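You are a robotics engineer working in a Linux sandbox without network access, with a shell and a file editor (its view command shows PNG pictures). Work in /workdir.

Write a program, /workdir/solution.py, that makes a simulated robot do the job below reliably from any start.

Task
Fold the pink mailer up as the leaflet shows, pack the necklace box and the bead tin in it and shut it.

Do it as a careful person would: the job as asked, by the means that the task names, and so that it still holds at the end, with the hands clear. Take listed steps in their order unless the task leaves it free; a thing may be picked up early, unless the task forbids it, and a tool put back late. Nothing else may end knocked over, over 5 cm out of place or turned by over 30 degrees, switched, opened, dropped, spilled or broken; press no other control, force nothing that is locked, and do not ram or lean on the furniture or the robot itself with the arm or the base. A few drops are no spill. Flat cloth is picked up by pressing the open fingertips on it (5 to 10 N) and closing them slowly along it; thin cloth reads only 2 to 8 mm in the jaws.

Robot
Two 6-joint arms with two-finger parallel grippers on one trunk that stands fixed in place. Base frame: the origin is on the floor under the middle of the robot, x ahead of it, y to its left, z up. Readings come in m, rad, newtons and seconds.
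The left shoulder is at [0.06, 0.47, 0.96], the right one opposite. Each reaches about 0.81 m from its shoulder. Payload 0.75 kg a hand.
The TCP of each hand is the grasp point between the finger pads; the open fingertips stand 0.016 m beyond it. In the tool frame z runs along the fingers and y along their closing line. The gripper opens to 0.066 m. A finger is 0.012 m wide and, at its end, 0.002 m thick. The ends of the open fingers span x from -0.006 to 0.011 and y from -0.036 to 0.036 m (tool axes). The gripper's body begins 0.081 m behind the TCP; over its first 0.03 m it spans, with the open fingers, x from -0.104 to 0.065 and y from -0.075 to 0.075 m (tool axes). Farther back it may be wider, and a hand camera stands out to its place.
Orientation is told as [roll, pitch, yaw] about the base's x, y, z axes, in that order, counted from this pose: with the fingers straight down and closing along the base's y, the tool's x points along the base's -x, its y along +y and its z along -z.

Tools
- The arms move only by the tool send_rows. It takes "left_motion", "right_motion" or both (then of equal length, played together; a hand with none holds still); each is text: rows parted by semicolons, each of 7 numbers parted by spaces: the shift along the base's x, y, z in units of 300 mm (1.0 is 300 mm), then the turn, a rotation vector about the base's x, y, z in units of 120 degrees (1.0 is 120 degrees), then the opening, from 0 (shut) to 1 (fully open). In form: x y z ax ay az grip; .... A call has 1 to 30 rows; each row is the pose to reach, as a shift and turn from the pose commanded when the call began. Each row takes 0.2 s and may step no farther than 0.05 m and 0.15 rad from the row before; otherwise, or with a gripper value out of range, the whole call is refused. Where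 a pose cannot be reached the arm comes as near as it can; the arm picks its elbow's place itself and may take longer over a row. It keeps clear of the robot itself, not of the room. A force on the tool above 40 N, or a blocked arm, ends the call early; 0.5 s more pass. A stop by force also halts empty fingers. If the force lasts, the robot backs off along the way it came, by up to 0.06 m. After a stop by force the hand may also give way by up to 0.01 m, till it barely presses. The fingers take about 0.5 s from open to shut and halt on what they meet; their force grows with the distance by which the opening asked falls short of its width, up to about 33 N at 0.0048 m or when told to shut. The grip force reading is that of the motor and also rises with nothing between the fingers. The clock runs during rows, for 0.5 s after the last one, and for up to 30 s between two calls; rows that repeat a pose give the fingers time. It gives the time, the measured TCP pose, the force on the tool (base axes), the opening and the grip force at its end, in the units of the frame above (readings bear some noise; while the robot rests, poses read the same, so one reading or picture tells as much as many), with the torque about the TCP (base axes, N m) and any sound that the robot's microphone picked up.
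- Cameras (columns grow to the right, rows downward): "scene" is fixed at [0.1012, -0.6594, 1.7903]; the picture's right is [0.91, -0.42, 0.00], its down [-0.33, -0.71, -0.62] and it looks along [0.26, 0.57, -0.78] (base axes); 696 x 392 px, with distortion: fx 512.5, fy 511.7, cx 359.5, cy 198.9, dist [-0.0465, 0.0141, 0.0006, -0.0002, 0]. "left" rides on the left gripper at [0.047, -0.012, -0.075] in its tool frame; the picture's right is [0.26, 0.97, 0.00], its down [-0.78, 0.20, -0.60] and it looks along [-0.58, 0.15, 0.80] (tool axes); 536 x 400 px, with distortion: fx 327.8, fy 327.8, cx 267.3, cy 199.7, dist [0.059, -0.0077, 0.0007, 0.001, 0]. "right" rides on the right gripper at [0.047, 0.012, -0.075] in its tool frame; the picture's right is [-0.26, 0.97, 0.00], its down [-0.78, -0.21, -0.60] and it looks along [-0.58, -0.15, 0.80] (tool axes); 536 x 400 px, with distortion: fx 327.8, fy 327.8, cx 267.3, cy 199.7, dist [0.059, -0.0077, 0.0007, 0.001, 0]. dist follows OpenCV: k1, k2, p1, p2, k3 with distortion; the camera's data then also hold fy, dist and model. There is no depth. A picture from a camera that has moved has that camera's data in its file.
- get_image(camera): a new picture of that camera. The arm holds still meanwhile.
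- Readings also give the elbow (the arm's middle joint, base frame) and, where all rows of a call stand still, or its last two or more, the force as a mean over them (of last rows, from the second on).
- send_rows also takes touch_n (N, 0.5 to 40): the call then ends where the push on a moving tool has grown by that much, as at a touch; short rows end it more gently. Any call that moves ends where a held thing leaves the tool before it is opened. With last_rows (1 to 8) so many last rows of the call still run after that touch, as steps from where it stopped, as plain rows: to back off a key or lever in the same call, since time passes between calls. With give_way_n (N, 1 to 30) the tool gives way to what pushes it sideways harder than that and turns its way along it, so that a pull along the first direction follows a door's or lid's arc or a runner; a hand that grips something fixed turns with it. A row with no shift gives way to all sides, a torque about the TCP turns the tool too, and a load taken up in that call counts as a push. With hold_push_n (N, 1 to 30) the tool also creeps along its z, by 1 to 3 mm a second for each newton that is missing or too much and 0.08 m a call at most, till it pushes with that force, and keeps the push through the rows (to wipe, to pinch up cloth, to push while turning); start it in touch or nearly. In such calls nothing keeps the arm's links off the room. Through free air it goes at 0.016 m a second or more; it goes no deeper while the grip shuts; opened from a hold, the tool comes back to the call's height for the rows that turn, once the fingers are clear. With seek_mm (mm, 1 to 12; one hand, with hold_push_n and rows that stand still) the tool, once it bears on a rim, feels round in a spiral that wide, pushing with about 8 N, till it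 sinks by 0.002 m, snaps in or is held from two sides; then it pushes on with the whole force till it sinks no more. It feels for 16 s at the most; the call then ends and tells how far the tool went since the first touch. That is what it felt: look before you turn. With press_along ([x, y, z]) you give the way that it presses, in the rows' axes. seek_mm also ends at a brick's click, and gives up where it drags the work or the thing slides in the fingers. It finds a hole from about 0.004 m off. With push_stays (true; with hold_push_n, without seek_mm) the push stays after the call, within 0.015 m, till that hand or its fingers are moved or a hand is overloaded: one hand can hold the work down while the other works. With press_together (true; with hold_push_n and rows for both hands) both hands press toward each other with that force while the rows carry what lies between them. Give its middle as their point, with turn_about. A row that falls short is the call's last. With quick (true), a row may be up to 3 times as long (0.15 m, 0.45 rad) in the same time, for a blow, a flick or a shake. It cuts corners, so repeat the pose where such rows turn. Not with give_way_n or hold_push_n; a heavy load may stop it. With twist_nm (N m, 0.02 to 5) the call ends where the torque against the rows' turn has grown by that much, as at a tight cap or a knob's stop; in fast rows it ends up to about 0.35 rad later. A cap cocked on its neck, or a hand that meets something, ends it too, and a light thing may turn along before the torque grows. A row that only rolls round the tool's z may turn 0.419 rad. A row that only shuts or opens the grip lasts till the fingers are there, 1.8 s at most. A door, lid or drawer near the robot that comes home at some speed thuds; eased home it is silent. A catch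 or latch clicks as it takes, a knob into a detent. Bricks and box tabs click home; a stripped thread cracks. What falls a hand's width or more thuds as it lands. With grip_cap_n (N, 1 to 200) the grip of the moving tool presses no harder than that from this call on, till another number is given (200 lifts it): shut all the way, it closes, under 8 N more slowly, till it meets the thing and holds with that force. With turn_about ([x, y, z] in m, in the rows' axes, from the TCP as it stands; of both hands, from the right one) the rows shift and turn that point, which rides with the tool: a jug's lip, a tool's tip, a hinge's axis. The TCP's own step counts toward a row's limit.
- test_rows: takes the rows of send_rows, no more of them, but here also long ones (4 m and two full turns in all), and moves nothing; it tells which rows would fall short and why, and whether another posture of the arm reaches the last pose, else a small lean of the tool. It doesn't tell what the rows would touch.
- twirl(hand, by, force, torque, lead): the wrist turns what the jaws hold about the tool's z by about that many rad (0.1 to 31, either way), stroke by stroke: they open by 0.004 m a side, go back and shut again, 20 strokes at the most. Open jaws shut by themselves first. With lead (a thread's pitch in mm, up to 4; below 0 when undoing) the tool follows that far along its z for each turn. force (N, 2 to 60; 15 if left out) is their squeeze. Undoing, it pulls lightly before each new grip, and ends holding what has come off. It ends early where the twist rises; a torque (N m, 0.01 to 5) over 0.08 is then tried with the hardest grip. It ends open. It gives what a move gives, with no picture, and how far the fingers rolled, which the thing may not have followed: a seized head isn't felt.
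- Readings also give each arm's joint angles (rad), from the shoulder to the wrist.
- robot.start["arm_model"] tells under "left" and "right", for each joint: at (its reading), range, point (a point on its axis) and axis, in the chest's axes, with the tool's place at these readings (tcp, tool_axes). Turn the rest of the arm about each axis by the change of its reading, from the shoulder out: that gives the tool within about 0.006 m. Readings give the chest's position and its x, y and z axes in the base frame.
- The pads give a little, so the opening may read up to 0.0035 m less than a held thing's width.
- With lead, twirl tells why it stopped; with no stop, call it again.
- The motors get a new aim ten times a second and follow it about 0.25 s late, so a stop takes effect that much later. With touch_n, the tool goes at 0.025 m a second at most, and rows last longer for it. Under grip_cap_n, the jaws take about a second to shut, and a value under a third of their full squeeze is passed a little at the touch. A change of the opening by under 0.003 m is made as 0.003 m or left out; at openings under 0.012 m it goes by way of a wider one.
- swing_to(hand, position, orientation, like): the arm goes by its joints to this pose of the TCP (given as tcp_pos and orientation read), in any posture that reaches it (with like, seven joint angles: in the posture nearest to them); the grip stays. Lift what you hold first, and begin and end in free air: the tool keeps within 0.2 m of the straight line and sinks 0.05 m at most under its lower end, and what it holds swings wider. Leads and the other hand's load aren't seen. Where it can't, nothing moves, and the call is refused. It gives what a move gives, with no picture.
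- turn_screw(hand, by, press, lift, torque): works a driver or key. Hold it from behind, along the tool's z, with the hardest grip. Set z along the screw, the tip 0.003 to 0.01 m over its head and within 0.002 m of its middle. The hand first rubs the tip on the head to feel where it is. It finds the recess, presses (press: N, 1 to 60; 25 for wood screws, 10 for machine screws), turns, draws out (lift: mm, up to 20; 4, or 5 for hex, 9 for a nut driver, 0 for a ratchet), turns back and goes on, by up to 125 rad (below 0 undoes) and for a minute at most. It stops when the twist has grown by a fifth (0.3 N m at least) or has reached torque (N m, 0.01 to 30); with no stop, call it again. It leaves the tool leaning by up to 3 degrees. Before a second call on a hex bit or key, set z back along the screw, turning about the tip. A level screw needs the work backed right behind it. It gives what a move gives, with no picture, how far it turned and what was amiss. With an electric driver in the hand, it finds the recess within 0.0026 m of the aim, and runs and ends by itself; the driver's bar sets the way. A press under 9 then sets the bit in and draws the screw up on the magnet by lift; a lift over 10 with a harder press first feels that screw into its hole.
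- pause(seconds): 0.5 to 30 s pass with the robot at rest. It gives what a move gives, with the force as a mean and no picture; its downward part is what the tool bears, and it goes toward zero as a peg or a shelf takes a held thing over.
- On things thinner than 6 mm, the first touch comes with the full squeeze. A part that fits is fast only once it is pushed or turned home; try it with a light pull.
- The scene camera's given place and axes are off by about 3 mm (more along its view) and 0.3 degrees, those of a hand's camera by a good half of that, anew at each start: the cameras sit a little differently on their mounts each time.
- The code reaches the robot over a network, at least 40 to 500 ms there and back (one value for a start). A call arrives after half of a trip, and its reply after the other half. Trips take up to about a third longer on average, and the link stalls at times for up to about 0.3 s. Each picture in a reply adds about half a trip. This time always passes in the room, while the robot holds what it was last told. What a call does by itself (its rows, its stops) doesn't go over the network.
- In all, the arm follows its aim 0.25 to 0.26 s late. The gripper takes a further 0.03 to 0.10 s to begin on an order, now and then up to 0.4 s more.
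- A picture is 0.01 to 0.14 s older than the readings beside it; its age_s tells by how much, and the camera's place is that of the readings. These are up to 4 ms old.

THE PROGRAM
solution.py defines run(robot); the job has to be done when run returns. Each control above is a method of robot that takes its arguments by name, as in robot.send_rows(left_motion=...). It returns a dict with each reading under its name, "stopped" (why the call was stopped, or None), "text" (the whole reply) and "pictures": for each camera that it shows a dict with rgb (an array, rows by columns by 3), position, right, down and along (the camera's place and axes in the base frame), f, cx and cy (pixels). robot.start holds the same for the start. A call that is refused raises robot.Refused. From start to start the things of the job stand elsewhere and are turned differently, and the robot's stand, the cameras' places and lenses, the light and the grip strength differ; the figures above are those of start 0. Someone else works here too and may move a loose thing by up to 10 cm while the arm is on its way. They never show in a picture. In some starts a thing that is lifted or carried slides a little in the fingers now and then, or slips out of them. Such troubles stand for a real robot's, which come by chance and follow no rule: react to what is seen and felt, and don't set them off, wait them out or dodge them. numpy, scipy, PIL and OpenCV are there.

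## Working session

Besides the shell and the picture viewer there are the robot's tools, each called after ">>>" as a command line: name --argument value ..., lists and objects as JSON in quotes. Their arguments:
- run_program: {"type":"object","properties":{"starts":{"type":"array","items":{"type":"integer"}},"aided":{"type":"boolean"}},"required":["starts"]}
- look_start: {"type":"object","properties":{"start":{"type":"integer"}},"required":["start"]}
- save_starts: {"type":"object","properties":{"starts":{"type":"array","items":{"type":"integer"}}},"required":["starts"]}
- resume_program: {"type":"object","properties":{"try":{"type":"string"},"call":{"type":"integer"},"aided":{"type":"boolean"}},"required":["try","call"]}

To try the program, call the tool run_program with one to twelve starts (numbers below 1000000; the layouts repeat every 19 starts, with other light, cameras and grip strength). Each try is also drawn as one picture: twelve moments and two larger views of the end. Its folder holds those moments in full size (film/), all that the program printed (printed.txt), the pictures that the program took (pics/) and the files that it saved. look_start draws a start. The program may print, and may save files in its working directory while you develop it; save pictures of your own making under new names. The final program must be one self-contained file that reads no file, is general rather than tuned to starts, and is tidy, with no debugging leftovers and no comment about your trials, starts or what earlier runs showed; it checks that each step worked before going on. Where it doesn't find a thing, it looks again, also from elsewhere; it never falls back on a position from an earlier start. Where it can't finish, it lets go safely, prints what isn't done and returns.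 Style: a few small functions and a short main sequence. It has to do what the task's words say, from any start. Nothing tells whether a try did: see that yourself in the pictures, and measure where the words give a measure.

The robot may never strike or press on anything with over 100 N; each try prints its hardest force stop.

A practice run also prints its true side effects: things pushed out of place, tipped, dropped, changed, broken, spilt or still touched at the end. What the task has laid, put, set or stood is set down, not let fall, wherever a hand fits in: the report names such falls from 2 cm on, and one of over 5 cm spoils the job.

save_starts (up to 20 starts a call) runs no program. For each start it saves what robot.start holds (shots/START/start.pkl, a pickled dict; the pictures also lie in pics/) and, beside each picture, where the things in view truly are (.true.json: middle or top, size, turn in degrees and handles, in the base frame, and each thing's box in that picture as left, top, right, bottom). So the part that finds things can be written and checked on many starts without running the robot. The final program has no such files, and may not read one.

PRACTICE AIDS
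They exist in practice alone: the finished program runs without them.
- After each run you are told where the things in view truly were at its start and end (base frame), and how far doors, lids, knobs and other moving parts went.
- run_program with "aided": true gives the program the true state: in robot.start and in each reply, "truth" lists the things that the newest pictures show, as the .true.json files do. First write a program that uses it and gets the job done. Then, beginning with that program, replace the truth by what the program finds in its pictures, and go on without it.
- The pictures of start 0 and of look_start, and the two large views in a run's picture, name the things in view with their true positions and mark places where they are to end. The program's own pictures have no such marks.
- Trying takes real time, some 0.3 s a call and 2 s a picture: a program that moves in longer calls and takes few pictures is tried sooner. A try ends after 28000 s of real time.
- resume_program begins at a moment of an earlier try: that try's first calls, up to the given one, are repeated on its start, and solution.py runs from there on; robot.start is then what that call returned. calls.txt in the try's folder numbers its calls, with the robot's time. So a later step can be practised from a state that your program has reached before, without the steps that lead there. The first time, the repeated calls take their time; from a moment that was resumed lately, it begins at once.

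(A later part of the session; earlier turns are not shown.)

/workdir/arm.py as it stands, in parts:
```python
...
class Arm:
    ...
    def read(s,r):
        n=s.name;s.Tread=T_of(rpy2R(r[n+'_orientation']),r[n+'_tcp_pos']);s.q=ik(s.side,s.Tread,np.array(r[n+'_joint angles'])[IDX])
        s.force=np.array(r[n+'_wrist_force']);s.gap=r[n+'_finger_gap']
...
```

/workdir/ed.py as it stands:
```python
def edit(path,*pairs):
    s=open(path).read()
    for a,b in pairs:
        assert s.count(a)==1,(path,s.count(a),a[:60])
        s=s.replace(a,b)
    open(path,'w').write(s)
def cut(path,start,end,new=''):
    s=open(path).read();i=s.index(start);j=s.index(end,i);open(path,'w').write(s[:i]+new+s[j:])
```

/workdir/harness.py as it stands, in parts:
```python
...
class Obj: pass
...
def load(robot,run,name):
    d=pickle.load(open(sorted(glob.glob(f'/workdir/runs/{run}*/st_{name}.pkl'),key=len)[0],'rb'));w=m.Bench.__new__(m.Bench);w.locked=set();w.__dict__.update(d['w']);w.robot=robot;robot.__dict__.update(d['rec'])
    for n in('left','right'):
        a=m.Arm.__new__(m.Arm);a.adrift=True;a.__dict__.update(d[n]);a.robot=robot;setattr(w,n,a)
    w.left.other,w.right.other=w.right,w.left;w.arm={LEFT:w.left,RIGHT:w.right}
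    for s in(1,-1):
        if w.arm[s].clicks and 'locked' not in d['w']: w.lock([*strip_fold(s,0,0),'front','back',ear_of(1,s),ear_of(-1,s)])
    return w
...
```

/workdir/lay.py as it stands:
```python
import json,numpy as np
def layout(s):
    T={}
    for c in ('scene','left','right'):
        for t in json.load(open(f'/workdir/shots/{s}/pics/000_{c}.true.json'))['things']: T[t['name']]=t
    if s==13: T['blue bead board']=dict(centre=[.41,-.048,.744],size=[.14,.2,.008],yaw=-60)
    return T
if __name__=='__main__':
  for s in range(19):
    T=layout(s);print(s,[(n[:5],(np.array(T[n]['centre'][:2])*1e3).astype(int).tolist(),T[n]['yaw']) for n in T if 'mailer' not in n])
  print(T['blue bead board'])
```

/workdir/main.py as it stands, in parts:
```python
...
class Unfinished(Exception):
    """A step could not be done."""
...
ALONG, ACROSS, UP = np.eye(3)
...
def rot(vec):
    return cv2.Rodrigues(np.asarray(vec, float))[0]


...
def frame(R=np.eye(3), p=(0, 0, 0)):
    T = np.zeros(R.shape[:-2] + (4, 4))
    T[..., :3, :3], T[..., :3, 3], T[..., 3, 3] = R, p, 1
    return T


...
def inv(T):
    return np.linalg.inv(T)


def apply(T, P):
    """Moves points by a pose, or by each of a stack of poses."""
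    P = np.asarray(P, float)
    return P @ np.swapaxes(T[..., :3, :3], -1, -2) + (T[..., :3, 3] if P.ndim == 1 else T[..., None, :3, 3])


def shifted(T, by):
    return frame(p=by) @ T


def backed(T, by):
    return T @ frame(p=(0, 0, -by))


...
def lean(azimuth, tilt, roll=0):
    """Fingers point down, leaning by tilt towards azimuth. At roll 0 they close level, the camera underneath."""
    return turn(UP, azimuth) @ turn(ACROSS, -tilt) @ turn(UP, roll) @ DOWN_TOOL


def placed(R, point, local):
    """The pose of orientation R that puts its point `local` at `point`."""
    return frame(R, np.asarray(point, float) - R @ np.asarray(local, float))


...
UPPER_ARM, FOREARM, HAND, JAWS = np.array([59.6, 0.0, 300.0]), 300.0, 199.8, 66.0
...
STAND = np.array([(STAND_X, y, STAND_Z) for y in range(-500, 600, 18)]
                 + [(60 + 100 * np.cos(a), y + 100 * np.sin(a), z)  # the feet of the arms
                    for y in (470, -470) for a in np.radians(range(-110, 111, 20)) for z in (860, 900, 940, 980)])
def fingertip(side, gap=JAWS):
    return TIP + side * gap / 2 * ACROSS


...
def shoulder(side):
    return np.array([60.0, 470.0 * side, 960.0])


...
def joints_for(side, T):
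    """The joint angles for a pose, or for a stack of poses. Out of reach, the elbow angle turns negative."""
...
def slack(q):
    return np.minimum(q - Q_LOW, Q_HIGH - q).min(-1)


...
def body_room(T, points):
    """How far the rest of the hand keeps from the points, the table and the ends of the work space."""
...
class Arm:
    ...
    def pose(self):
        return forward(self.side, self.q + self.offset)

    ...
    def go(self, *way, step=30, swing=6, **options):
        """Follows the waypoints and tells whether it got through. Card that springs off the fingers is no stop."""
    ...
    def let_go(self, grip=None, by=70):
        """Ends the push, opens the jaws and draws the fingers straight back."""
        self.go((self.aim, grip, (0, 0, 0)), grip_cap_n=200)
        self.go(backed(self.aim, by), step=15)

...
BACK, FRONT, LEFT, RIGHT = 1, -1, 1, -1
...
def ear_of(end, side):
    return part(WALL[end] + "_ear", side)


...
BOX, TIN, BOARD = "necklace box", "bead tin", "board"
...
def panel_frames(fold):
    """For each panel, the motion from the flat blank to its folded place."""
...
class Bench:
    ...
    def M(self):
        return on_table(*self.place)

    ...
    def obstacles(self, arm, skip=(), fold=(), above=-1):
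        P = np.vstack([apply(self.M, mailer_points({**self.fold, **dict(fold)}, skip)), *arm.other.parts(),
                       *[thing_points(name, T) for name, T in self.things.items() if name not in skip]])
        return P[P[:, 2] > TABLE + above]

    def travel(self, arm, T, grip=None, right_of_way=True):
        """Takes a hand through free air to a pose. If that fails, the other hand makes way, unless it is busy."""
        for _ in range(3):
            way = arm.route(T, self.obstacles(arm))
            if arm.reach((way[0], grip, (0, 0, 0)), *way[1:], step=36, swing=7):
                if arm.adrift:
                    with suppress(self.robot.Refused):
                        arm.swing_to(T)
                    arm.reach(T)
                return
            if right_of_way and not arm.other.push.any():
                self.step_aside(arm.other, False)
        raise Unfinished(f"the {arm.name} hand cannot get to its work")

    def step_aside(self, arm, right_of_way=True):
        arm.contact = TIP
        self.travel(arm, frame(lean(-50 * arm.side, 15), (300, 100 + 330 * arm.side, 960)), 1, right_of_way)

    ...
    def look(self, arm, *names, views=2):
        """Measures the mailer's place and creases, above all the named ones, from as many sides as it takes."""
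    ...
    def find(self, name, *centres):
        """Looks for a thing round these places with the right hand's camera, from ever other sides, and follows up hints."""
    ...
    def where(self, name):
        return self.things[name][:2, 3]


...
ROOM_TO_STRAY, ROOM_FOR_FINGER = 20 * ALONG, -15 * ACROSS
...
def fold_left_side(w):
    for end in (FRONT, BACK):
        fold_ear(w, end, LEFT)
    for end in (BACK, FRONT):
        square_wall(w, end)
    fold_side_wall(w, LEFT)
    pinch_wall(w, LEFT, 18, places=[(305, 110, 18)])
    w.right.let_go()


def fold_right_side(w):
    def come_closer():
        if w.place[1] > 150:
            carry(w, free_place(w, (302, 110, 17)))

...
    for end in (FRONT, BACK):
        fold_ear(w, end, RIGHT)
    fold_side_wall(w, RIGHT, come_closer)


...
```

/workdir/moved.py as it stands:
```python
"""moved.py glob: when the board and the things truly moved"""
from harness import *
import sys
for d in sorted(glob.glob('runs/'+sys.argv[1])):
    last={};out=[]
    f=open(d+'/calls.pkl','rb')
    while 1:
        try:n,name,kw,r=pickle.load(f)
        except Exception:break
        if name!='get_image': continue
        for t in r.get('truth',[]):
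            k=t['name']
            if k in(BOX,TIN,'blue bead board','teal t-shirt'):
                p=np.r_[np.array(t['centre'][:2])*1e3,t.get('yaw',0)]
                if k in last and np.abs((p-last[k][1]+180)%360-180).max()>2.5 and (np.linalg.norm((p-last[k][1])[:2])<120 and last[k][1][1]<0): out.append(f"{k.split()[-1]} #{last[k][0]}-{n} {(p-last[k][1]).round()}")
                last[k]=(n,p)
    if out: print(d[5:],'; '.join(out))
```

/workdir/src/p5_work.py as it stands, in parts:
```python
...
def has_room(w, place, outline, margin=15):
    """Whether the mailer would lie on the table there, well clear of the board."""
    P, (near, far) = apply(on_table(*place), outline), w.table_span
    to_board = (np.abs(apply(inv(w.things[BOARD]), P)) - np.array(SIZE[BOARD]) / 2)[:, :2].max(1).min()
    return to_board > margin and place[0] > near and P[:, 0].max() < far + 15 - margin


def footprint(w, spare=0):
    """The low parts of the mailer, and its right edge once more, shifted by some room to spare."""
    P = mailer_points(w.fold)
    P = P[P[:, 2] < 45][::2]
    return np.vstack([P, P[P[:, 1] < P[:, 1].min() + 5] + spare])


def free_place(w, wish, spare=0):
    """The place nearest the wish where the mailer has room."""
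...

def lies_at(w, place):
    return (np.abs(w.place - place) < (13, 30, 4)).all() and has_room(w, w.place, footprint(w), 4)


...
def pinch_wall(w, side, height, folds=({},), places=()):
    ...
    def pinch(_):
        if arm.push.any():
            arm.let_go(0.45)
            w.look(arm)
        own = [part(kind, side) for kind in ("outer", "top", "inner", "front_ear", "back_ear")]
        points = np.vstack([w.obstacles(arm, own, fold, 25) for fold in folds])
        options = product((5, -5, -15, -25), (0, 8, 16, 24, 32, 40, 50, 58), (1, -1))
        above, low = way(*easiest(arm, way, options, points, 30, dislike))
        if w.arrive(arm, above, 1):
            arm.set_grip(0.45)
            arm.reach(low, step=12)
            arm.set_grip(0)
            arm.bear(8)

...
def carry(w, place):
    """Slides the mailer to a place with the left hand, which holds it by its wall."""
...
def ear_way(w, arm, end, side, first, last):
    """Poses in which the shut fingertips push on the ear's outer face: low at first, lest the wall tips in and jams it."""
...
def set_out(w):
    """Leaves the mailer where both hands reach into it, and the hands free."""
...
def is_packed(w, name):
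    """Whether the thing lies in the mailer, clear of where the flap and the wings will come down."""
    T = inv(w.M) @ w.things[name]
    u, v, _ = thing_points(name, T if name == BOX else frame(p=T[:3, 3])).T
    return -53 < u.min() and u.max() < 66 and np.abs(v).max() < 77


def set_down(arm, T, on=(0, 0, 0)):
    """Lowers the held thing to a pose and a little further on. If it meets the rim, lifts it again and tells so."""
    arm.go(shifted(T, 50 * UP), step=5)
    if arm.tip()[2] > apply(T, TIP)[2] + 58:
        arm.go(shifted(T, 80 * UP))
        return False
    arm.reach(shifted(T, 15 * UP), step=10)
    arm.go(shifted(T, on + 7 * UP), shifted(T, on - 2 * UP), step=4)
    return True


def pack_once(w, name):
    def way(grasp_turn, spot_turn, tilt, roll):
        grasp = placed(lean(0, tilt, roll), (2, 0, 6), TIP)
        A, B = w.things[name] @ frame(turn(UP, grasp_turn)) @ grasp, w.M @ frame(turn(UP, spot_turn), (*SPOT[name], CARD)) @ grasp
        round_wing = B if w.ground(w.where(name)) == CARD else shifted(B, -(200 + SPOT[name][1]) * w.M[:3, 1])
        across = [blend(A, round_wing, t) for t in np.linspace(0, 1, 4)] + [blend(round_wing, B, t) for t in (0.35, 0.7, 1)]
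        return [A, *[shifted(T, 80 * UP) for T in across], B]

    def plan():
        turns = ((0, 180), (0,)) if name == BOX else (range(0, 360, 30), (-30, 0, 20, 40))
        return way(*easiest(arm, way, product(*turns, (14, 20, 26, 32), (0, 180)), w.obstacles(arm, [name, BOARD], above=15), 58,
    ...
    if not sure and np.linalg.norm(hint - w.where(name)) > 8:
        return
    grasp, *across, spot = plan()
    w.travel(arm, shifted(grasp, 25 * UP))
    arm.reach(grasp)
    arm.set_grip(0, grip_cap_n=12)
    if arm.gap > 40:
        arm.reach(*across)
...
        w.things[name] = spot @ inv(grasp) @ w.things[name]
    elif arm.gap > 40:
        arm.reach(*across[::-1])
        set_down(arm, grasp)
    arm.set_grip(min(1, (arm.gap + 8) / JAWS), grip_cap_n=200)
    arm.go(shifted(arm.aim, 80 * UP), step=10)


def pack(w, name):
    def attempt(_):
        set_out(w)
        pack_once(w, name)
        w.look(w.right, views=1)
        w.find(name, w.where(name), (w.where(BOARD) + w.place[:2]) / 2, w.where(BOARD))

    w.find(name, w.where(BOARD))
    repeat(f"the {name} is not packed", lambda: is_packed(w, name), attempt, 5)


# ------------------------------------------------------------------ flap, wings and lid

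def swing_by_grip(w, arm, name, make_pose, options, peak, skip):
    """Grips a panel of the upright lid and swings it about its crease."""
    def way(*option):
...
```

```bash
cd /workdir; cat > /tmp/p13.py <<'E'
import sys;sys.path.insert(0,'/workdir')
from harness import *
np.set_printoptions(precision=2)
w=load(Obj(),'079_start70','537');held=inv(w.M)@w.left.pose();print(w.things[BOARD][:2,3],w.table_span,w.place)
w.fold.update(right_back_ear=8.);out=footprint(w)
for x,yaw in [(300,12)]+list(product((270,285,300),(-4,4,12,20,28))):
    y=next(y for y in range(100,400,3) if has_room(w,(x,y,yaw),out,8)) if x>w.table_span[0] else 0
    if 'first' not in dir(): first=1;y=280
    if not y: continue
    w.place=np.array([x,y,yaw],float);T=w.M@held;w.left.q=joints_for(1,T)-w.left.offset;q=w.left.q;w.left.elbow=shoulder(1)+rot(-q[0]*UP)@rot(q[1]*ACROSS)@UPPER_ARM;res=[]
    for end,a,b in((FRONT,-8,157),(BACK,-8,100),(BACK,40,157)):
        way=ear_way(w,w.right,end,RIGHT,a,b);s=slack(joints_for(-1,np.array(way)));res.append(f'{s.min():.2f}/{slack(joints_for(-1,backed(way[0],45))):.2f} b{body_room(np.array(way),w.obstacles(w.right,[ear_of(end,RIGHT)],above=20)).min():.0f}')
    sw=w.M@placed(lean(90,40,6),(45,-132,1),fingertip(-1))
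    print((x,y,yaw),res,'sweep %.2f'%slack(joints_for(-1,sw)),'left %.2f stand %.0f'%(slack(joints_for(1,T)),body_room(T,STAND)))
E
python3 /tmp/p13.py
```

```text
[410.23 -45.64] (np.float64(206.49896000586457), np.float64(661.7837016834142)) [301.18 282.66  11.01]
(300, 280, 12) ['0.12/0.42 b11', '-0.68/-0.06 b9', '-0.03/0.18 b7'] sweep 0.00 left 0.14 stand 3
(270, 223, -4) ['0.23/0.44 b-1', '0.24/0.37 b10', '0.19/0.25 b5'] sweep 0.16 left 0.13 stand -1
(270, 232, 4) ['0.22/0.22 b6', '0.22/0.36 b10', '0.17/0.35 b10'] sweep 0.29 left 0.17 stand -12
(270, 235, 12) ['0.19/0.38 b11', '0.07/0.21 b14', '0.15/0.33 b11'] sweep 0.22 left 0.22 stand -23
(270, 235, 20) ['0.25/0.50 b13', '-0.21/0.02 b10', '0.11/0.24 b11'] sweep 0.11 left 0.28 stand -23
(270, 232, 28) ['0.26/0.46 b23', '-1.52/-1.10 b-6', '0.08/0.30 b8'] sweep -0.03 left 0.34 stand -23
(285, 232, -4) ['0.21/0.38 b3', '0.21/0.33 b10', '0.15/0.43 b7'] sweep 0.20 left 0.12 stand 11
(285, 241, 4) ['0.17/0.36 b7', '0.16/0.31 b10', '0.12/0.17 b11'] sweep 0.25 left 0.15 stand 0
(285, 244, 12) ['0.18/0.36 b16', '0.01/0.16 b10', '0.09/0.37 b11'] sweep 0.16 left 0.21 stand -11
(285, 244, 20) ['0.20/0.48 b16', '-0.77/-0.16 b5', '0.06/0.26 b12'] sweep 0.05 left 0.26 stand -20
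(285, 241, 28) ['0.21/0.48 b25', '-2.11/-1.69 b-6', '0.05/0.22 b7'] sweep -0.18 left 0.33 stand -23
(300, 238, -4) ['0.18/0.35 b6', '0.17/0.29 b10', '0.10/0.22 b11'] sweep 0.23 left 0.11 stand 26
(300, 247, 4) ['0.19/0.32 b13', '0.11/0.26 b14', '0.06/0.17 b11'] sweep 0.21 left 0.14 stand 13
(300, 250, 12) ['0.20/0.41 b10', '-0.09/0.10 b5', '0.07/0.10 b7'] sweep 0.12 left 0.19 stand 2
(300, 250, 20) ['0.20/0.34 b24', '-1.26/-0.71 b5', '0.05/0.06 b12'] sweep -0.03 left 0.25 stand -5
(300, 247, 28) ['0.19/0.38 b16', '-2.64/-2.21 b-6', '0.02/0.26 b10'] sweep -0.59 left 0.31 stand -15
```

```bash
cd /workdir; python3 - <<'E'
s=open('/tmp/p13.py').read()
s=s.replace("out=footprint(w)","out=footprint(w,ROOM_FOR_FINGER)").replace("out,8)","out,15)").replace("[(300,12)]+list(product((270,285,300),(-4,4,12,20,28)))","[(300,12)]+list(product((290,300,310),(-10,-6,-2,2)))")
open('/tmp/p13b.py','w').write(s)
E
python3 /tmp/p13b.py; sed -n 61,80p dry.py
```

```text
[410.23 -45.64] (np.float64(206.49896000586457), np.float64(661.7837016834142)) [301.18 282.66  11.01]
(300, 280, 12) ['0.12/0.42 b11', '-0.68/-0.06 b9', '-0.03/0.18 b7'] sweep 0.00 left 0.14 stand 3
(290, 247, -10) ['0.11/0.22 b1', '0.12/0.37 b10', '0.17/0.36 b5'] sweep 0.11 left 0.06 stand 22
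(290, 253, -6) ['0.13/0.29 b2', '0.18/0.31 b10', '0.15/0.42 b5'] sweep 0.19 left 0.07 stand 19
(290, 259, -2) ['0.17/0.28 b5', '0.10/0.23 b10', '0.12/0.31 b5'] sweep 0.24 left 0.08 stand 14
(290, 265, 2) ['0.15/0.26 b7', '0.11/0.27 b10', '0.07/0.25 b5'] sweep 0.20 left 0.10 stand 8
(300, 250, -10) ['0.13/0.20 b1', '0.12/0.35 b10', '0.15/0.44 b5'] sweep 0.13 left 0.06 stand 31
(300, 259, -6) ['0.11/0.25 b4', '0.15/0.28 b10', '0.12/0.29 b5'] sweep 0.22 left 0.06 stand 27
(300, 265, -2) ['0.13/0.23 b6', '0.06/0.20 b10', '0.09/0.31 b5'] sweep 0.21 left 0.08 stand 24
(300, 268, 2) ['0.15/0.41 b4', '0.08/0.24 b14', '0.06/0.25 b6'] sweep 0.17 left 0.10 stand 17
(310, 256, -10) ['0.12/0.23 b3', '0.13/0.32 b10', '0.11/0.24 b5'] sweep 0.16 left 0.05 stand 40
(310, 262, -6) ['0.12/0.23 b7', '0.12/0.25 b10', '0.10/0.34 b8'] sweep 0.23 left 0.06 stand 37
(310, 271, -2) ['0.10/0.21 b6', '0.11/0.27 b10', '0.06/0.32 b8'] sweep 0.18 left 0.07 stand 34
(310, 274, 2) ['0.11/0.38 b4', '0.04/0.21 b10', '0.03/0.06 b8'] sweep 0.14 left 0.09 stand 27
    print(s,res,r.n,f't{r.t:.0f} cpu{time.time()-t:.0f}',*places[1:6]);print('   ',*[f'{k[0]} {k[1]} {v};' for k,v in r.warn.items()],flush=True)
for s in (map(int,sys.argv[1:]) if sys.argv[1:] else range(19)): dry(s)
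```

```bash
cd /workdir; cat > jumps.py <<'E'
"""jumps.py glob: true jumps of the mailer between two pictures while no fingertip was low near it"""
from harness import *
import sys
tot=0
for d in sorted(glob.glob('runs/'+sys.argv[1])):
    if not os.path.exists(d+'/calls.pkl'): continue
    f=open(d+'/calls.pkl','rb');last=None;low=999;out=[];tot+=1
    while 1:
        try:n,name,kw,r=pickle.load(f)
        except Exception:break
        if name!='get_image':
            for h in('left','right'):
                if h+'_motion' in kw: low=min(low,r[h+'_tcp_pos'][2]*1e3-740)
            continue
        for t in r.get('truth',[]):
            if t['name']=='pink mailer':
                p=np.array(t['centre'][:2])*1e3
                if last is not None and np.linalg.norm(p-last[1])>20 and low>45: out.append(f'#{last[0]}-{n} {p-last[1]} low{low:.0f}')
                last=n,p;low=999
    if out: print(d[5:],*out)
print(tot)
E
python3 jumps.py '07[4-9]*'; python3 moved.py '079*' | cut -c1-260
```

```text
079_start44 #785-807 [  9. 128.] low48
40
079_start41 tin #756-776 [17. 10.  2.]
079_start43 box #715-732 [-6. 69. 41.]
079_start45 box #848-873 [-39. 111.  -2.]
079_start46 box #774-794 [ 10.  80. 124.]
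079_start72 box #60-70 [-2. -7.  5.]; tin #60-70 [  1. -15.   5.]; board #55-70 [ -1. -10.   5.]; box #760-780 [-84.  26.  -1.]; tin #791-821 [-4. -3.  1.]; tin #824-845 [-40.  79.  36.]
```

```bash
cd /workdir; python3 - <<'E'
from ed import *
edit('src/p4_bench.py',
('''        raise Unfinished(f"the {arm.name} hand cannot get to its work")
''','''        if np.linalg.norm(arm.pose()[:3, 3] - T[:3, 3]) > 20:
            raise Unfinished(f"the {arm.name} hand cannot get to its work")
'''))
edit('src/p5_work.py',
('''def lies_at(w, place):''','''def place_for_right_side(w):
    """Where the board keeps the mailer far to the left, it is turned towards the right arm."""
    x, y, yaw = free_place(w, (300, 130, 12), ROOM_FOR_FINGER)
    far = np.interp(y, (190, 270), (0, 1))
    return free_place(w, (x, y - 20 * far, yaw - 14 * far), ROOM_FOR_FINGER)


def lies_at(w, place):'''),
('''def pack_once(w, name):
''','''def pack_once(w, name):
    """Takes the thing round the lid's wing into the mailer, and tells whether it was held until it stood there."""
'''),
('''> 8:
        return
    grasp''','''> 8:
        return False
    grasp'''),
('''    if arm.gap > 40 and set_down(arm, spot, 6 * (name == BOX) * w.M[:3, 0]):
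        w.things''','''    arrived = arm.gap > 40 and set_down(arm, spot, 6 * (name == BOX) * w.M[:3, 0]) and arm.gap > 40
    if arrived:
        w.things'''),
('''    arm.go(shifted(arm.aim, 80 * UP), step=10)

''','''    arm.go(shifted(arm.aim, 80 * UP), step=10)
    return arrived

'''))
cut('src/p5_work.py','def pack(w, name):','# ------------------------------------------------------------------ flap','''def pack(w, name):
    """Packs a thing. One that has slipped from the fingers is picked up again, even if it fell into the mailer."""
    w.find(name, w.where(BOARD))
    for _ in range(5):
        set_out(w)
        arrived = pack_once(w, name)
        w.look(w.right, views=1)
        w.find(name, w.where(name), (w.where(BOARD) + w.place[:2]) / 2, w.where(BOARD))
        if arrived and is_packed(w, name):
            return
    if not is_packed(w, name):
        raise Unfinished(f"the {name} is not packed")


''')
edit('src/p6_main.py',
('places=[(305, 110, 18)])','places=[place_for_right_side(w), (305, 110, 18)])'),
('carry(w, free_place(w, (300, 130, 12), ROOM_FOR_FINGER))','carry(w, place_for_right_side(w))'),
('''            arm.let_go(0.45)
        w.step_aside(arm)
''','''            arm.let_go(0.45)
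    for arm in (w.right, w.left):
        w.step_aside(arm)
'''))
E
sh build.sh; sed -n '/^def pack(/,/^# ---/p' main.py; (V=1 python3 dry.py 13 > /tmp/d13.txt &  V=1 python3 dry.py 1 > /tmp/d1.txt; wait); grep -E 'pinch_wall|right \(|ok|FAIL|;' /tmp/d13.txt | cut -c1-420; echo; grep -E 'pinch_wall|raise_side right|pry right|ok|FAIL|;' /tmp/d1.txt | cut -c1-420
```

```text
def pack(w, name):
    """Packs a thing. One that has slipped from the fingers is picked up again, even if it fell into the mailer."""
    w.find(name, w.where(BOARD))
    for _ in range(5):
        set_out(w)
        arrived = pack_once(w, name)
        w.look(w.right, views=1)
        w.find(name, w.where(name), (w.where(BOARD) + w.place[:2]) / 2, w.where(BOARD))
        if arrived and is_packed(w, name):
            return
    if not is_packed(w, name):
        raise Unfinished(f"the {name} is not packed")


# ------------------------------------------------------------------ flap, wings and lid
   hold_flat right (75, 30) cost 0+0 slack 0.28 body 41 stand 41 finger 141
   hold_flat right (75, 36) cost 9+0 slack 0.13 body 31 stand 31 finger 52
   pry right (-1,) cost 2+0 slack 0.23 body 22 stand 49 finger 34
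   raise_side right (64, 55, 0, -1) cost 5+-2 slack 0.29 body 22 stand 48 finger 39
   grip_from_under right (0,) cost 1+0 slack 0.28 body 31 stand 47 finger 22
   roll_in right (34, -1) cost 23+0 slack 0.17 body 22 stand 22 finger 37
   press_top right (-15, 15, -1) cost 8+0 slack 0.39 body 7 stand 50 finger 62
   pack_once right (0, 0, 26, 0) cost 44+1 slack 0.05 body 4 stand 38 finger 5
   pack_once right (0, 0, 26, 0) cost 44+1 slack 0.05 body 4 stand 38 finger 5
   pack_once right (180, 20, 32, 180) cost 175+2 slack -0.03 body 3 stand 3 finger -4
   pack_once right (180, 20, 32, 180) cost 175+2 slack -0.03 body 3 stand 3 finger -4
   repeat right (-25, 24, 1) cost 5+1 slack 0.39 body 11 stand 16 finger 7
   swing_by_grip right (175, 55, -1) cost 20+0 slack 0.19 body 29 stand 107 finger -1
   repeat right (65, 0) cost 13+-22 slack 0.09 body 39 stand 77 finger 21
13 ok 596 t1670 cpu99 [324, 275, 0] [425, 317, -3] [425, 317, -3] [302, 170, 17] [330, 135, 22]
    l slack q4 square_wall -0.04; l slack q4 fold_side_wall/roll_in -0.04; l travel pinch_wall/travel -7.15; r body fold_ear/sweep_ear -15.61; r body fold_ear -0.99; l body fold_side_wall/carry -0.59; l body set_out/carry 0.16; r slack q1 pack/pack_once/set_down -0.01; r body pack/pack_once/set_down 3.41; r slack q1 pack/pack_once -0.01; l slack q4 shut_lid/travel -0.0; l body shut_lid -4.78;

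   pry right (1,) cost 1+0 slack 0.25 body 22 stand 22 finger 45
   raise_side right (64, 55, 0, -1) cost 4+-2 slack 0.30 body 22 stand 68 finger 39
1 ok 598 t1708 cpu99 [323, 235, 0] [421, 228, -5] [421, 228, -5] [302, 140, 17] [330, 95, 22]
    l body fold_ear/travel -7.97; l travel fold_ear/travel -7.97; l body fold_ear 2.24; l travel pinch_wall/travel 1.57; r body fold_ear/sweep_ear 3.13; l slack q4 shut_lid/travel -0.0; l body shut_lid -3.19;
```

```bash
cd /workdir; cat > /tmp/sw.py <<'E'
import sys;sys.path.insert(0,'/workdir')
from harness import *
w=load(Obj(),'079_start70','498');P=STAND
for x,y,yaw in((300,280,12),(300,130,12),(300,265,-2),(310,270,-2),(315,270,-2),(310,274,2),(315,275,0),(315,268,-4)):
    w.place=np.array([x,y,yaw],float);res=[]
    for end,a in((FRONT,-13),(BACK,-9)):
        side=RIGHT;ear=ear_of(end,side);w.fold[ear]=a
        R=max((lean(-90*side,40,roll) for roll in(6,-6)),key=lambda R:R[0,1]*R[2,1]*end);anchor=-np.sign(R[0,1])*end
        u=max(15,end*apply(panel_frames(w.fold)[ear],(106*end,152*side,0))[0]-56)*end
        way=[w.M@placed(R,(u,v*side,z),fingertip(anchor)) for v,z in((180,35),(165,20),(132,12),(132,1))];way.append(way[-1]@frame(p=anchor*JAWS/2*.73*ACROSS));way.append(shifted(way[-1],40*side*w.M[:3,1]+60*UP))
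        res+=[body_room(np.array(way),P).round(),round(slack(joints_for(-1,np.array(way))).min(),2)]
    print(x,y,yaw,*res)
E
python3 /tmp/sw.py; grep -c "robot's body" runs/07[4-9]*/dev.txt | grep -v ':0' | tr '\n' ' '; grep -h "right hand.*robot's body" runs/07[4-9]*/dev.txt | wc -l
```

```text
300 280 12 [39. 36. 29. 26. 24. 60.] 0.12 [60. 45. 37. 26. 24. 84.] -0.36
300 130 12 [40. 35. 29. 26. 24. 60.] 0.41 [60. 45. 37. 26. 24. 84.] 0.32
300 265 -2 [  2. -13. -16. -16.   8.  23.] 0.17 [60. 45. 37. 26. 24. 59.] 0.15
310 270 -2 [ 2. -7. -6. -6. 18. 24.] 0.2 [60. 45. 37. 26. 24. 69.] 0.11
315 270 -2 [ 2. -2. -1. -1. 23. 24.] 0.21 [60. 45. 37. 26. 24. 73.] 0.1
310 274 2 [ 9.  9.  8.  8. 24. 31.] 0.2 [60. 45. 37. 26. 24. 81.] 0.04
315 275 0 [ 6.  6.  6.  6. 24. 28.] 0.2 [60. 45. 37. 26. 24. 80.] 0.06
315 268 -4 [  2. -10.  -8.  -9.  15.  23.] 0.17 [60. 45. 37. 26. 24. 67.] 0.13
runs/074_start11/dev.txt:1 runs/074_start17/dev.txt:2 runs/074_start3/dev.txt:2 runs/074_start7/dev.txt:1 runs/075_start15/dev.txt:1 runs/075_start2/dev.txt:4 runs/075_start8/dev.txt:2 runs/076_start21/dev.txt:9 runs/076_start25/dev.txt:1 runs/076_start26/dev.txt:3 runs/076_start32/dev.txt:6 runs/076_start34/dev.txt:2 runs/078_start37/dev.txt:1 runs/078_start39/dev.txt:1 runs/078_start40/dev.txt:3 runs/078_start51/dev.txt:1 runs/078_start53/dev.txt:1 runs/079_start43/dev.txt:1 runs/079_start45/dev.txt:3 runs/079_start72/dev.txt:1 4
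```

```bash
cd /workdir; wc -l src/*.py; grep -n "def place_for_right_side" -A22 src/*.py; grep -n "def set_out" -A30 src/*.py; grep -n "def free_place" -A40 src/*.py
```

```text
  362 src/p1_arm.py
   93 src/p2_model.py
  342 src/p3_sight.py
  215 src/p4_bench.py
  692 src/p5_work.py
  101 src/p6_main.py
 1805 total
src/p5_work.py:89:def place_for_right_side(w):
src/p5_work.py-90-    """Where the board keeps the mailer far to the left, it is turned towards the right arm."""
src/p5_work.py-91-    x, y, yaw = free_place(w, (300, 130, 12), ROOM_FOR_FINGER)
src/p5_work.py-92-    far = np.interp(y, (190, 270), (0, 1))
src/p5_work.py-93-    return free_place(w, (x, y - 20 * far, yaw - 14 * far), ROOM_FOR_FINGER)
src/p5_work.py-94-
src/p5_work.py-95-
src/p5_work.py-96-def lies_at(w, place):
src/p5_work.py-97-    return (np.abs(w.place - place) < (13, 30, 4)).all() and has_room(w, w.place, footprint(w), 4)
src/p5_work.py-98-
src/p5_work.py-99-
src/p5_work.py-100-def press_on(w, arm, T, grip, force):
src/p5_work.py-101-    """Sets the fingertips on the flat card and presses it to the table, unless it has been moved."""
src/p5_work.py-102-    arm.contact = TIP
src/p5_work.py-103-    if w.arrive(arm, shifted(T, 60 * UP), 1):
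src/p5_work.py-104-        arm.reach((shifted(T, 10 * UP), grip), within=2, step=15)
src/p5_work.py-105-        arm.go(shifted(T, -1 * UP), step=3)
src/p5_work.py-106-        arm.bear(force)
src/p5_work.py-107-        w.touched(arm, CARD + 5 * abs(T[2, 0]))
src/p5_work.py-108-
src/p5_work.py-109-
src/p5_work.py-110-def hold_flat(w, spot):
src/p5_work.py-111-    def way(azimuth, tilt):
src/p5_work.py:500:def set_out(w):
src/p5_work.py-501-    """Leaves the mailer where both hands reach into it, and the hands free."""
src/p5_work.py-502-    place = free_place(w, (330, 85, 22))
src/p5_work.py-503-    if w.left.push.any() or (np.abs(w.place - place) > (20, 30, 9)).any():
src/p5_work.py-504-        carry(w, place)
src/p5_work.py-505-        w.step_aside(w.right)
src/p5_work.py-506-        w.left.let_go(0.45, 110)
src/p5_work.py-507-        w.step_aside(w.left)
src/p5_work.py-508-        w.look(w.right, views=1)
src/p5_work.py-509-
src/p5_work.py-510-
src/p5_work.py-511-def is_packed(w, name):
src/p5_work.py-512-    """Whether the thing lies in the mailer, clear of where the flap and the wings will come down."""
src/p5_work.py-513-    T = inv(w.M) @ w.things[name]
src/p5_work.py-514-    u, v, _ = thing_points(name, T if name == BOX else frame(p=T[:3, 3])).T
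src/p5_work.py-515-    return -53 < u.min() and u.max() < 66 and np.abs(v).max() < 77
src/p5_work.py-516-
src/p5_work.py-517-
src/p5_work.py-518-def set_down(arm, T, on=(0, 0, 0)):
src/p5_work.py-519-    """Lowers the held thing to a pose and a little further on. If it meets the rim, lifts it again and tells so."""
src/p5_work.py-520-    arm.go(shifted(T, 50 * UP), step=5)
src/p5_work.py-521-    if arm.tip()[2] > apply(T, TIP)[2] + 58:
src/p5_work.py-522-        arm.go(shifted(T, 80 * UP))
src/p5_work.py-523-        return False
src/p5_work.py-524-    arm.reach(shifted(T, 15 * UP), step=10)
src/p5_work.py-525-    arm.go(shifted(T, on + 7 * UP), shifted(T, on - 2 * UP), step=4)
src/p5_work.py-526-    return True
src/p5_work.py-527-
src/p5_work.py-528-
src/p5_work.py-529-def pack_once(w, name):
src/p5_work.py-530-    """Takes the thing round the lid's wing into the mailer, and tells whether it was held until it stood there."""
src/p5_work.py:79:def free_place(w, wish, spare=0):
src/p5_work.py-80-    """The place nearest the wish where the mailer has room."""
src/p5_work.py-81-    outline = footprint(w, spare)
src/p5_work.py-82-    for offset in sorted(product(range(-30, 61, 10), range(0, 240, 10), range(-12, 13, 4)),
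src/p5_work.py-83-                         key=lambda d: np.abs(d) @ (1, 1, 15) + 2 * short(d[0], 0)):
src/p5_work.py-84-        if has_room(w, np.add(wish, offset), outline):
src/p5_work.py-85-            return np.add(wish, offset).astype(float)
src/p5_work.py-86-    raise Unfinished("there is no room for the mailer")
src/p5_work.py-87-
src/p5_work.py-88-
src/p5_work.py-89-def place_for_right_side(w):
src/p5_work.py-90-    """Where the board keeps the mailer far to the left, it is turned towards the right arm."""
src/p5_work.py-91-    x, y, yaw = free_place(w, (300, 130, 12), ROOM_FOR_FINGER)
src/p5_work.py-92-    far = np.interp(y, (190, 270), (0, 1))
src/p5_work.py-93-    return free_place(w, (x, y - 20 * far, yaw - 14 * far), ROOM_FOR_FINGER)
src/p5_work.py-94-
src/p5_work.py-95-
src/p5_work.py-96-def lies_at(w, place):
src/p5_work.py-97-    return (np.abs(w.place - place) < (13, 30, 4)).all() and has_room(w, w.place, footprint(w), 4)
src/p5_work.py-98-
src/p5_work.py-99-
src/p5_work.py-100-def press_on(w, arm, T, grip, force):
src/p5_work.py-101-    """Sets the fingertips on the flat card and presses it to the table, unless it has been moved."""
src/p5_work.py-102-    arm.contact = TIP
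src/p5_work.py-103-    if w.arrive(arm, shifted(T, 60 * UP), 1):
src/p5_work.py-104-        arm.reach((shifted(T, 10 * UP), grip), within=2, step=15)
src/p5_work.py-105-        arm.go(shifted(T, -1 * UP), step=3)
src/p5_work.py-106-        arm.bear(force)
src/p5_work.py-107-        w.touched(arm, CARD + 5 * abs(T[2, 0]))
src/p5_work.py-108-
src/p5_work.py-109-
src/p5_work.py-110-def hold_flat(w, spot):
src/p5_work.py-111-    def way(azimuth, tilt):
src/p5_work.py-112-        return [w.M @ placed(lean(azimuth, tilt), (*spot, z), TIP) for z in (0, 35)]
src/p5_work.py-113-
src/p5_work.py-114-    option = easiest(w.right, way, product((75, 90, 105), (30, 36)), w.obstacles(w.right, above=15), JAWS)
src/p5_work.py-115-    press_on(w, w.right, way(*option)[0], 0.9, 18)
src/p5_work.py-116-
src/p5_work.py-117-
src/p5_work.py-118-def strokes(w, at, pulls):
src/p5_work.py-119-    """Drawn along by one point, the mailer swings in behind it like a trailer. Gives where each straight pull leaves it."""
```

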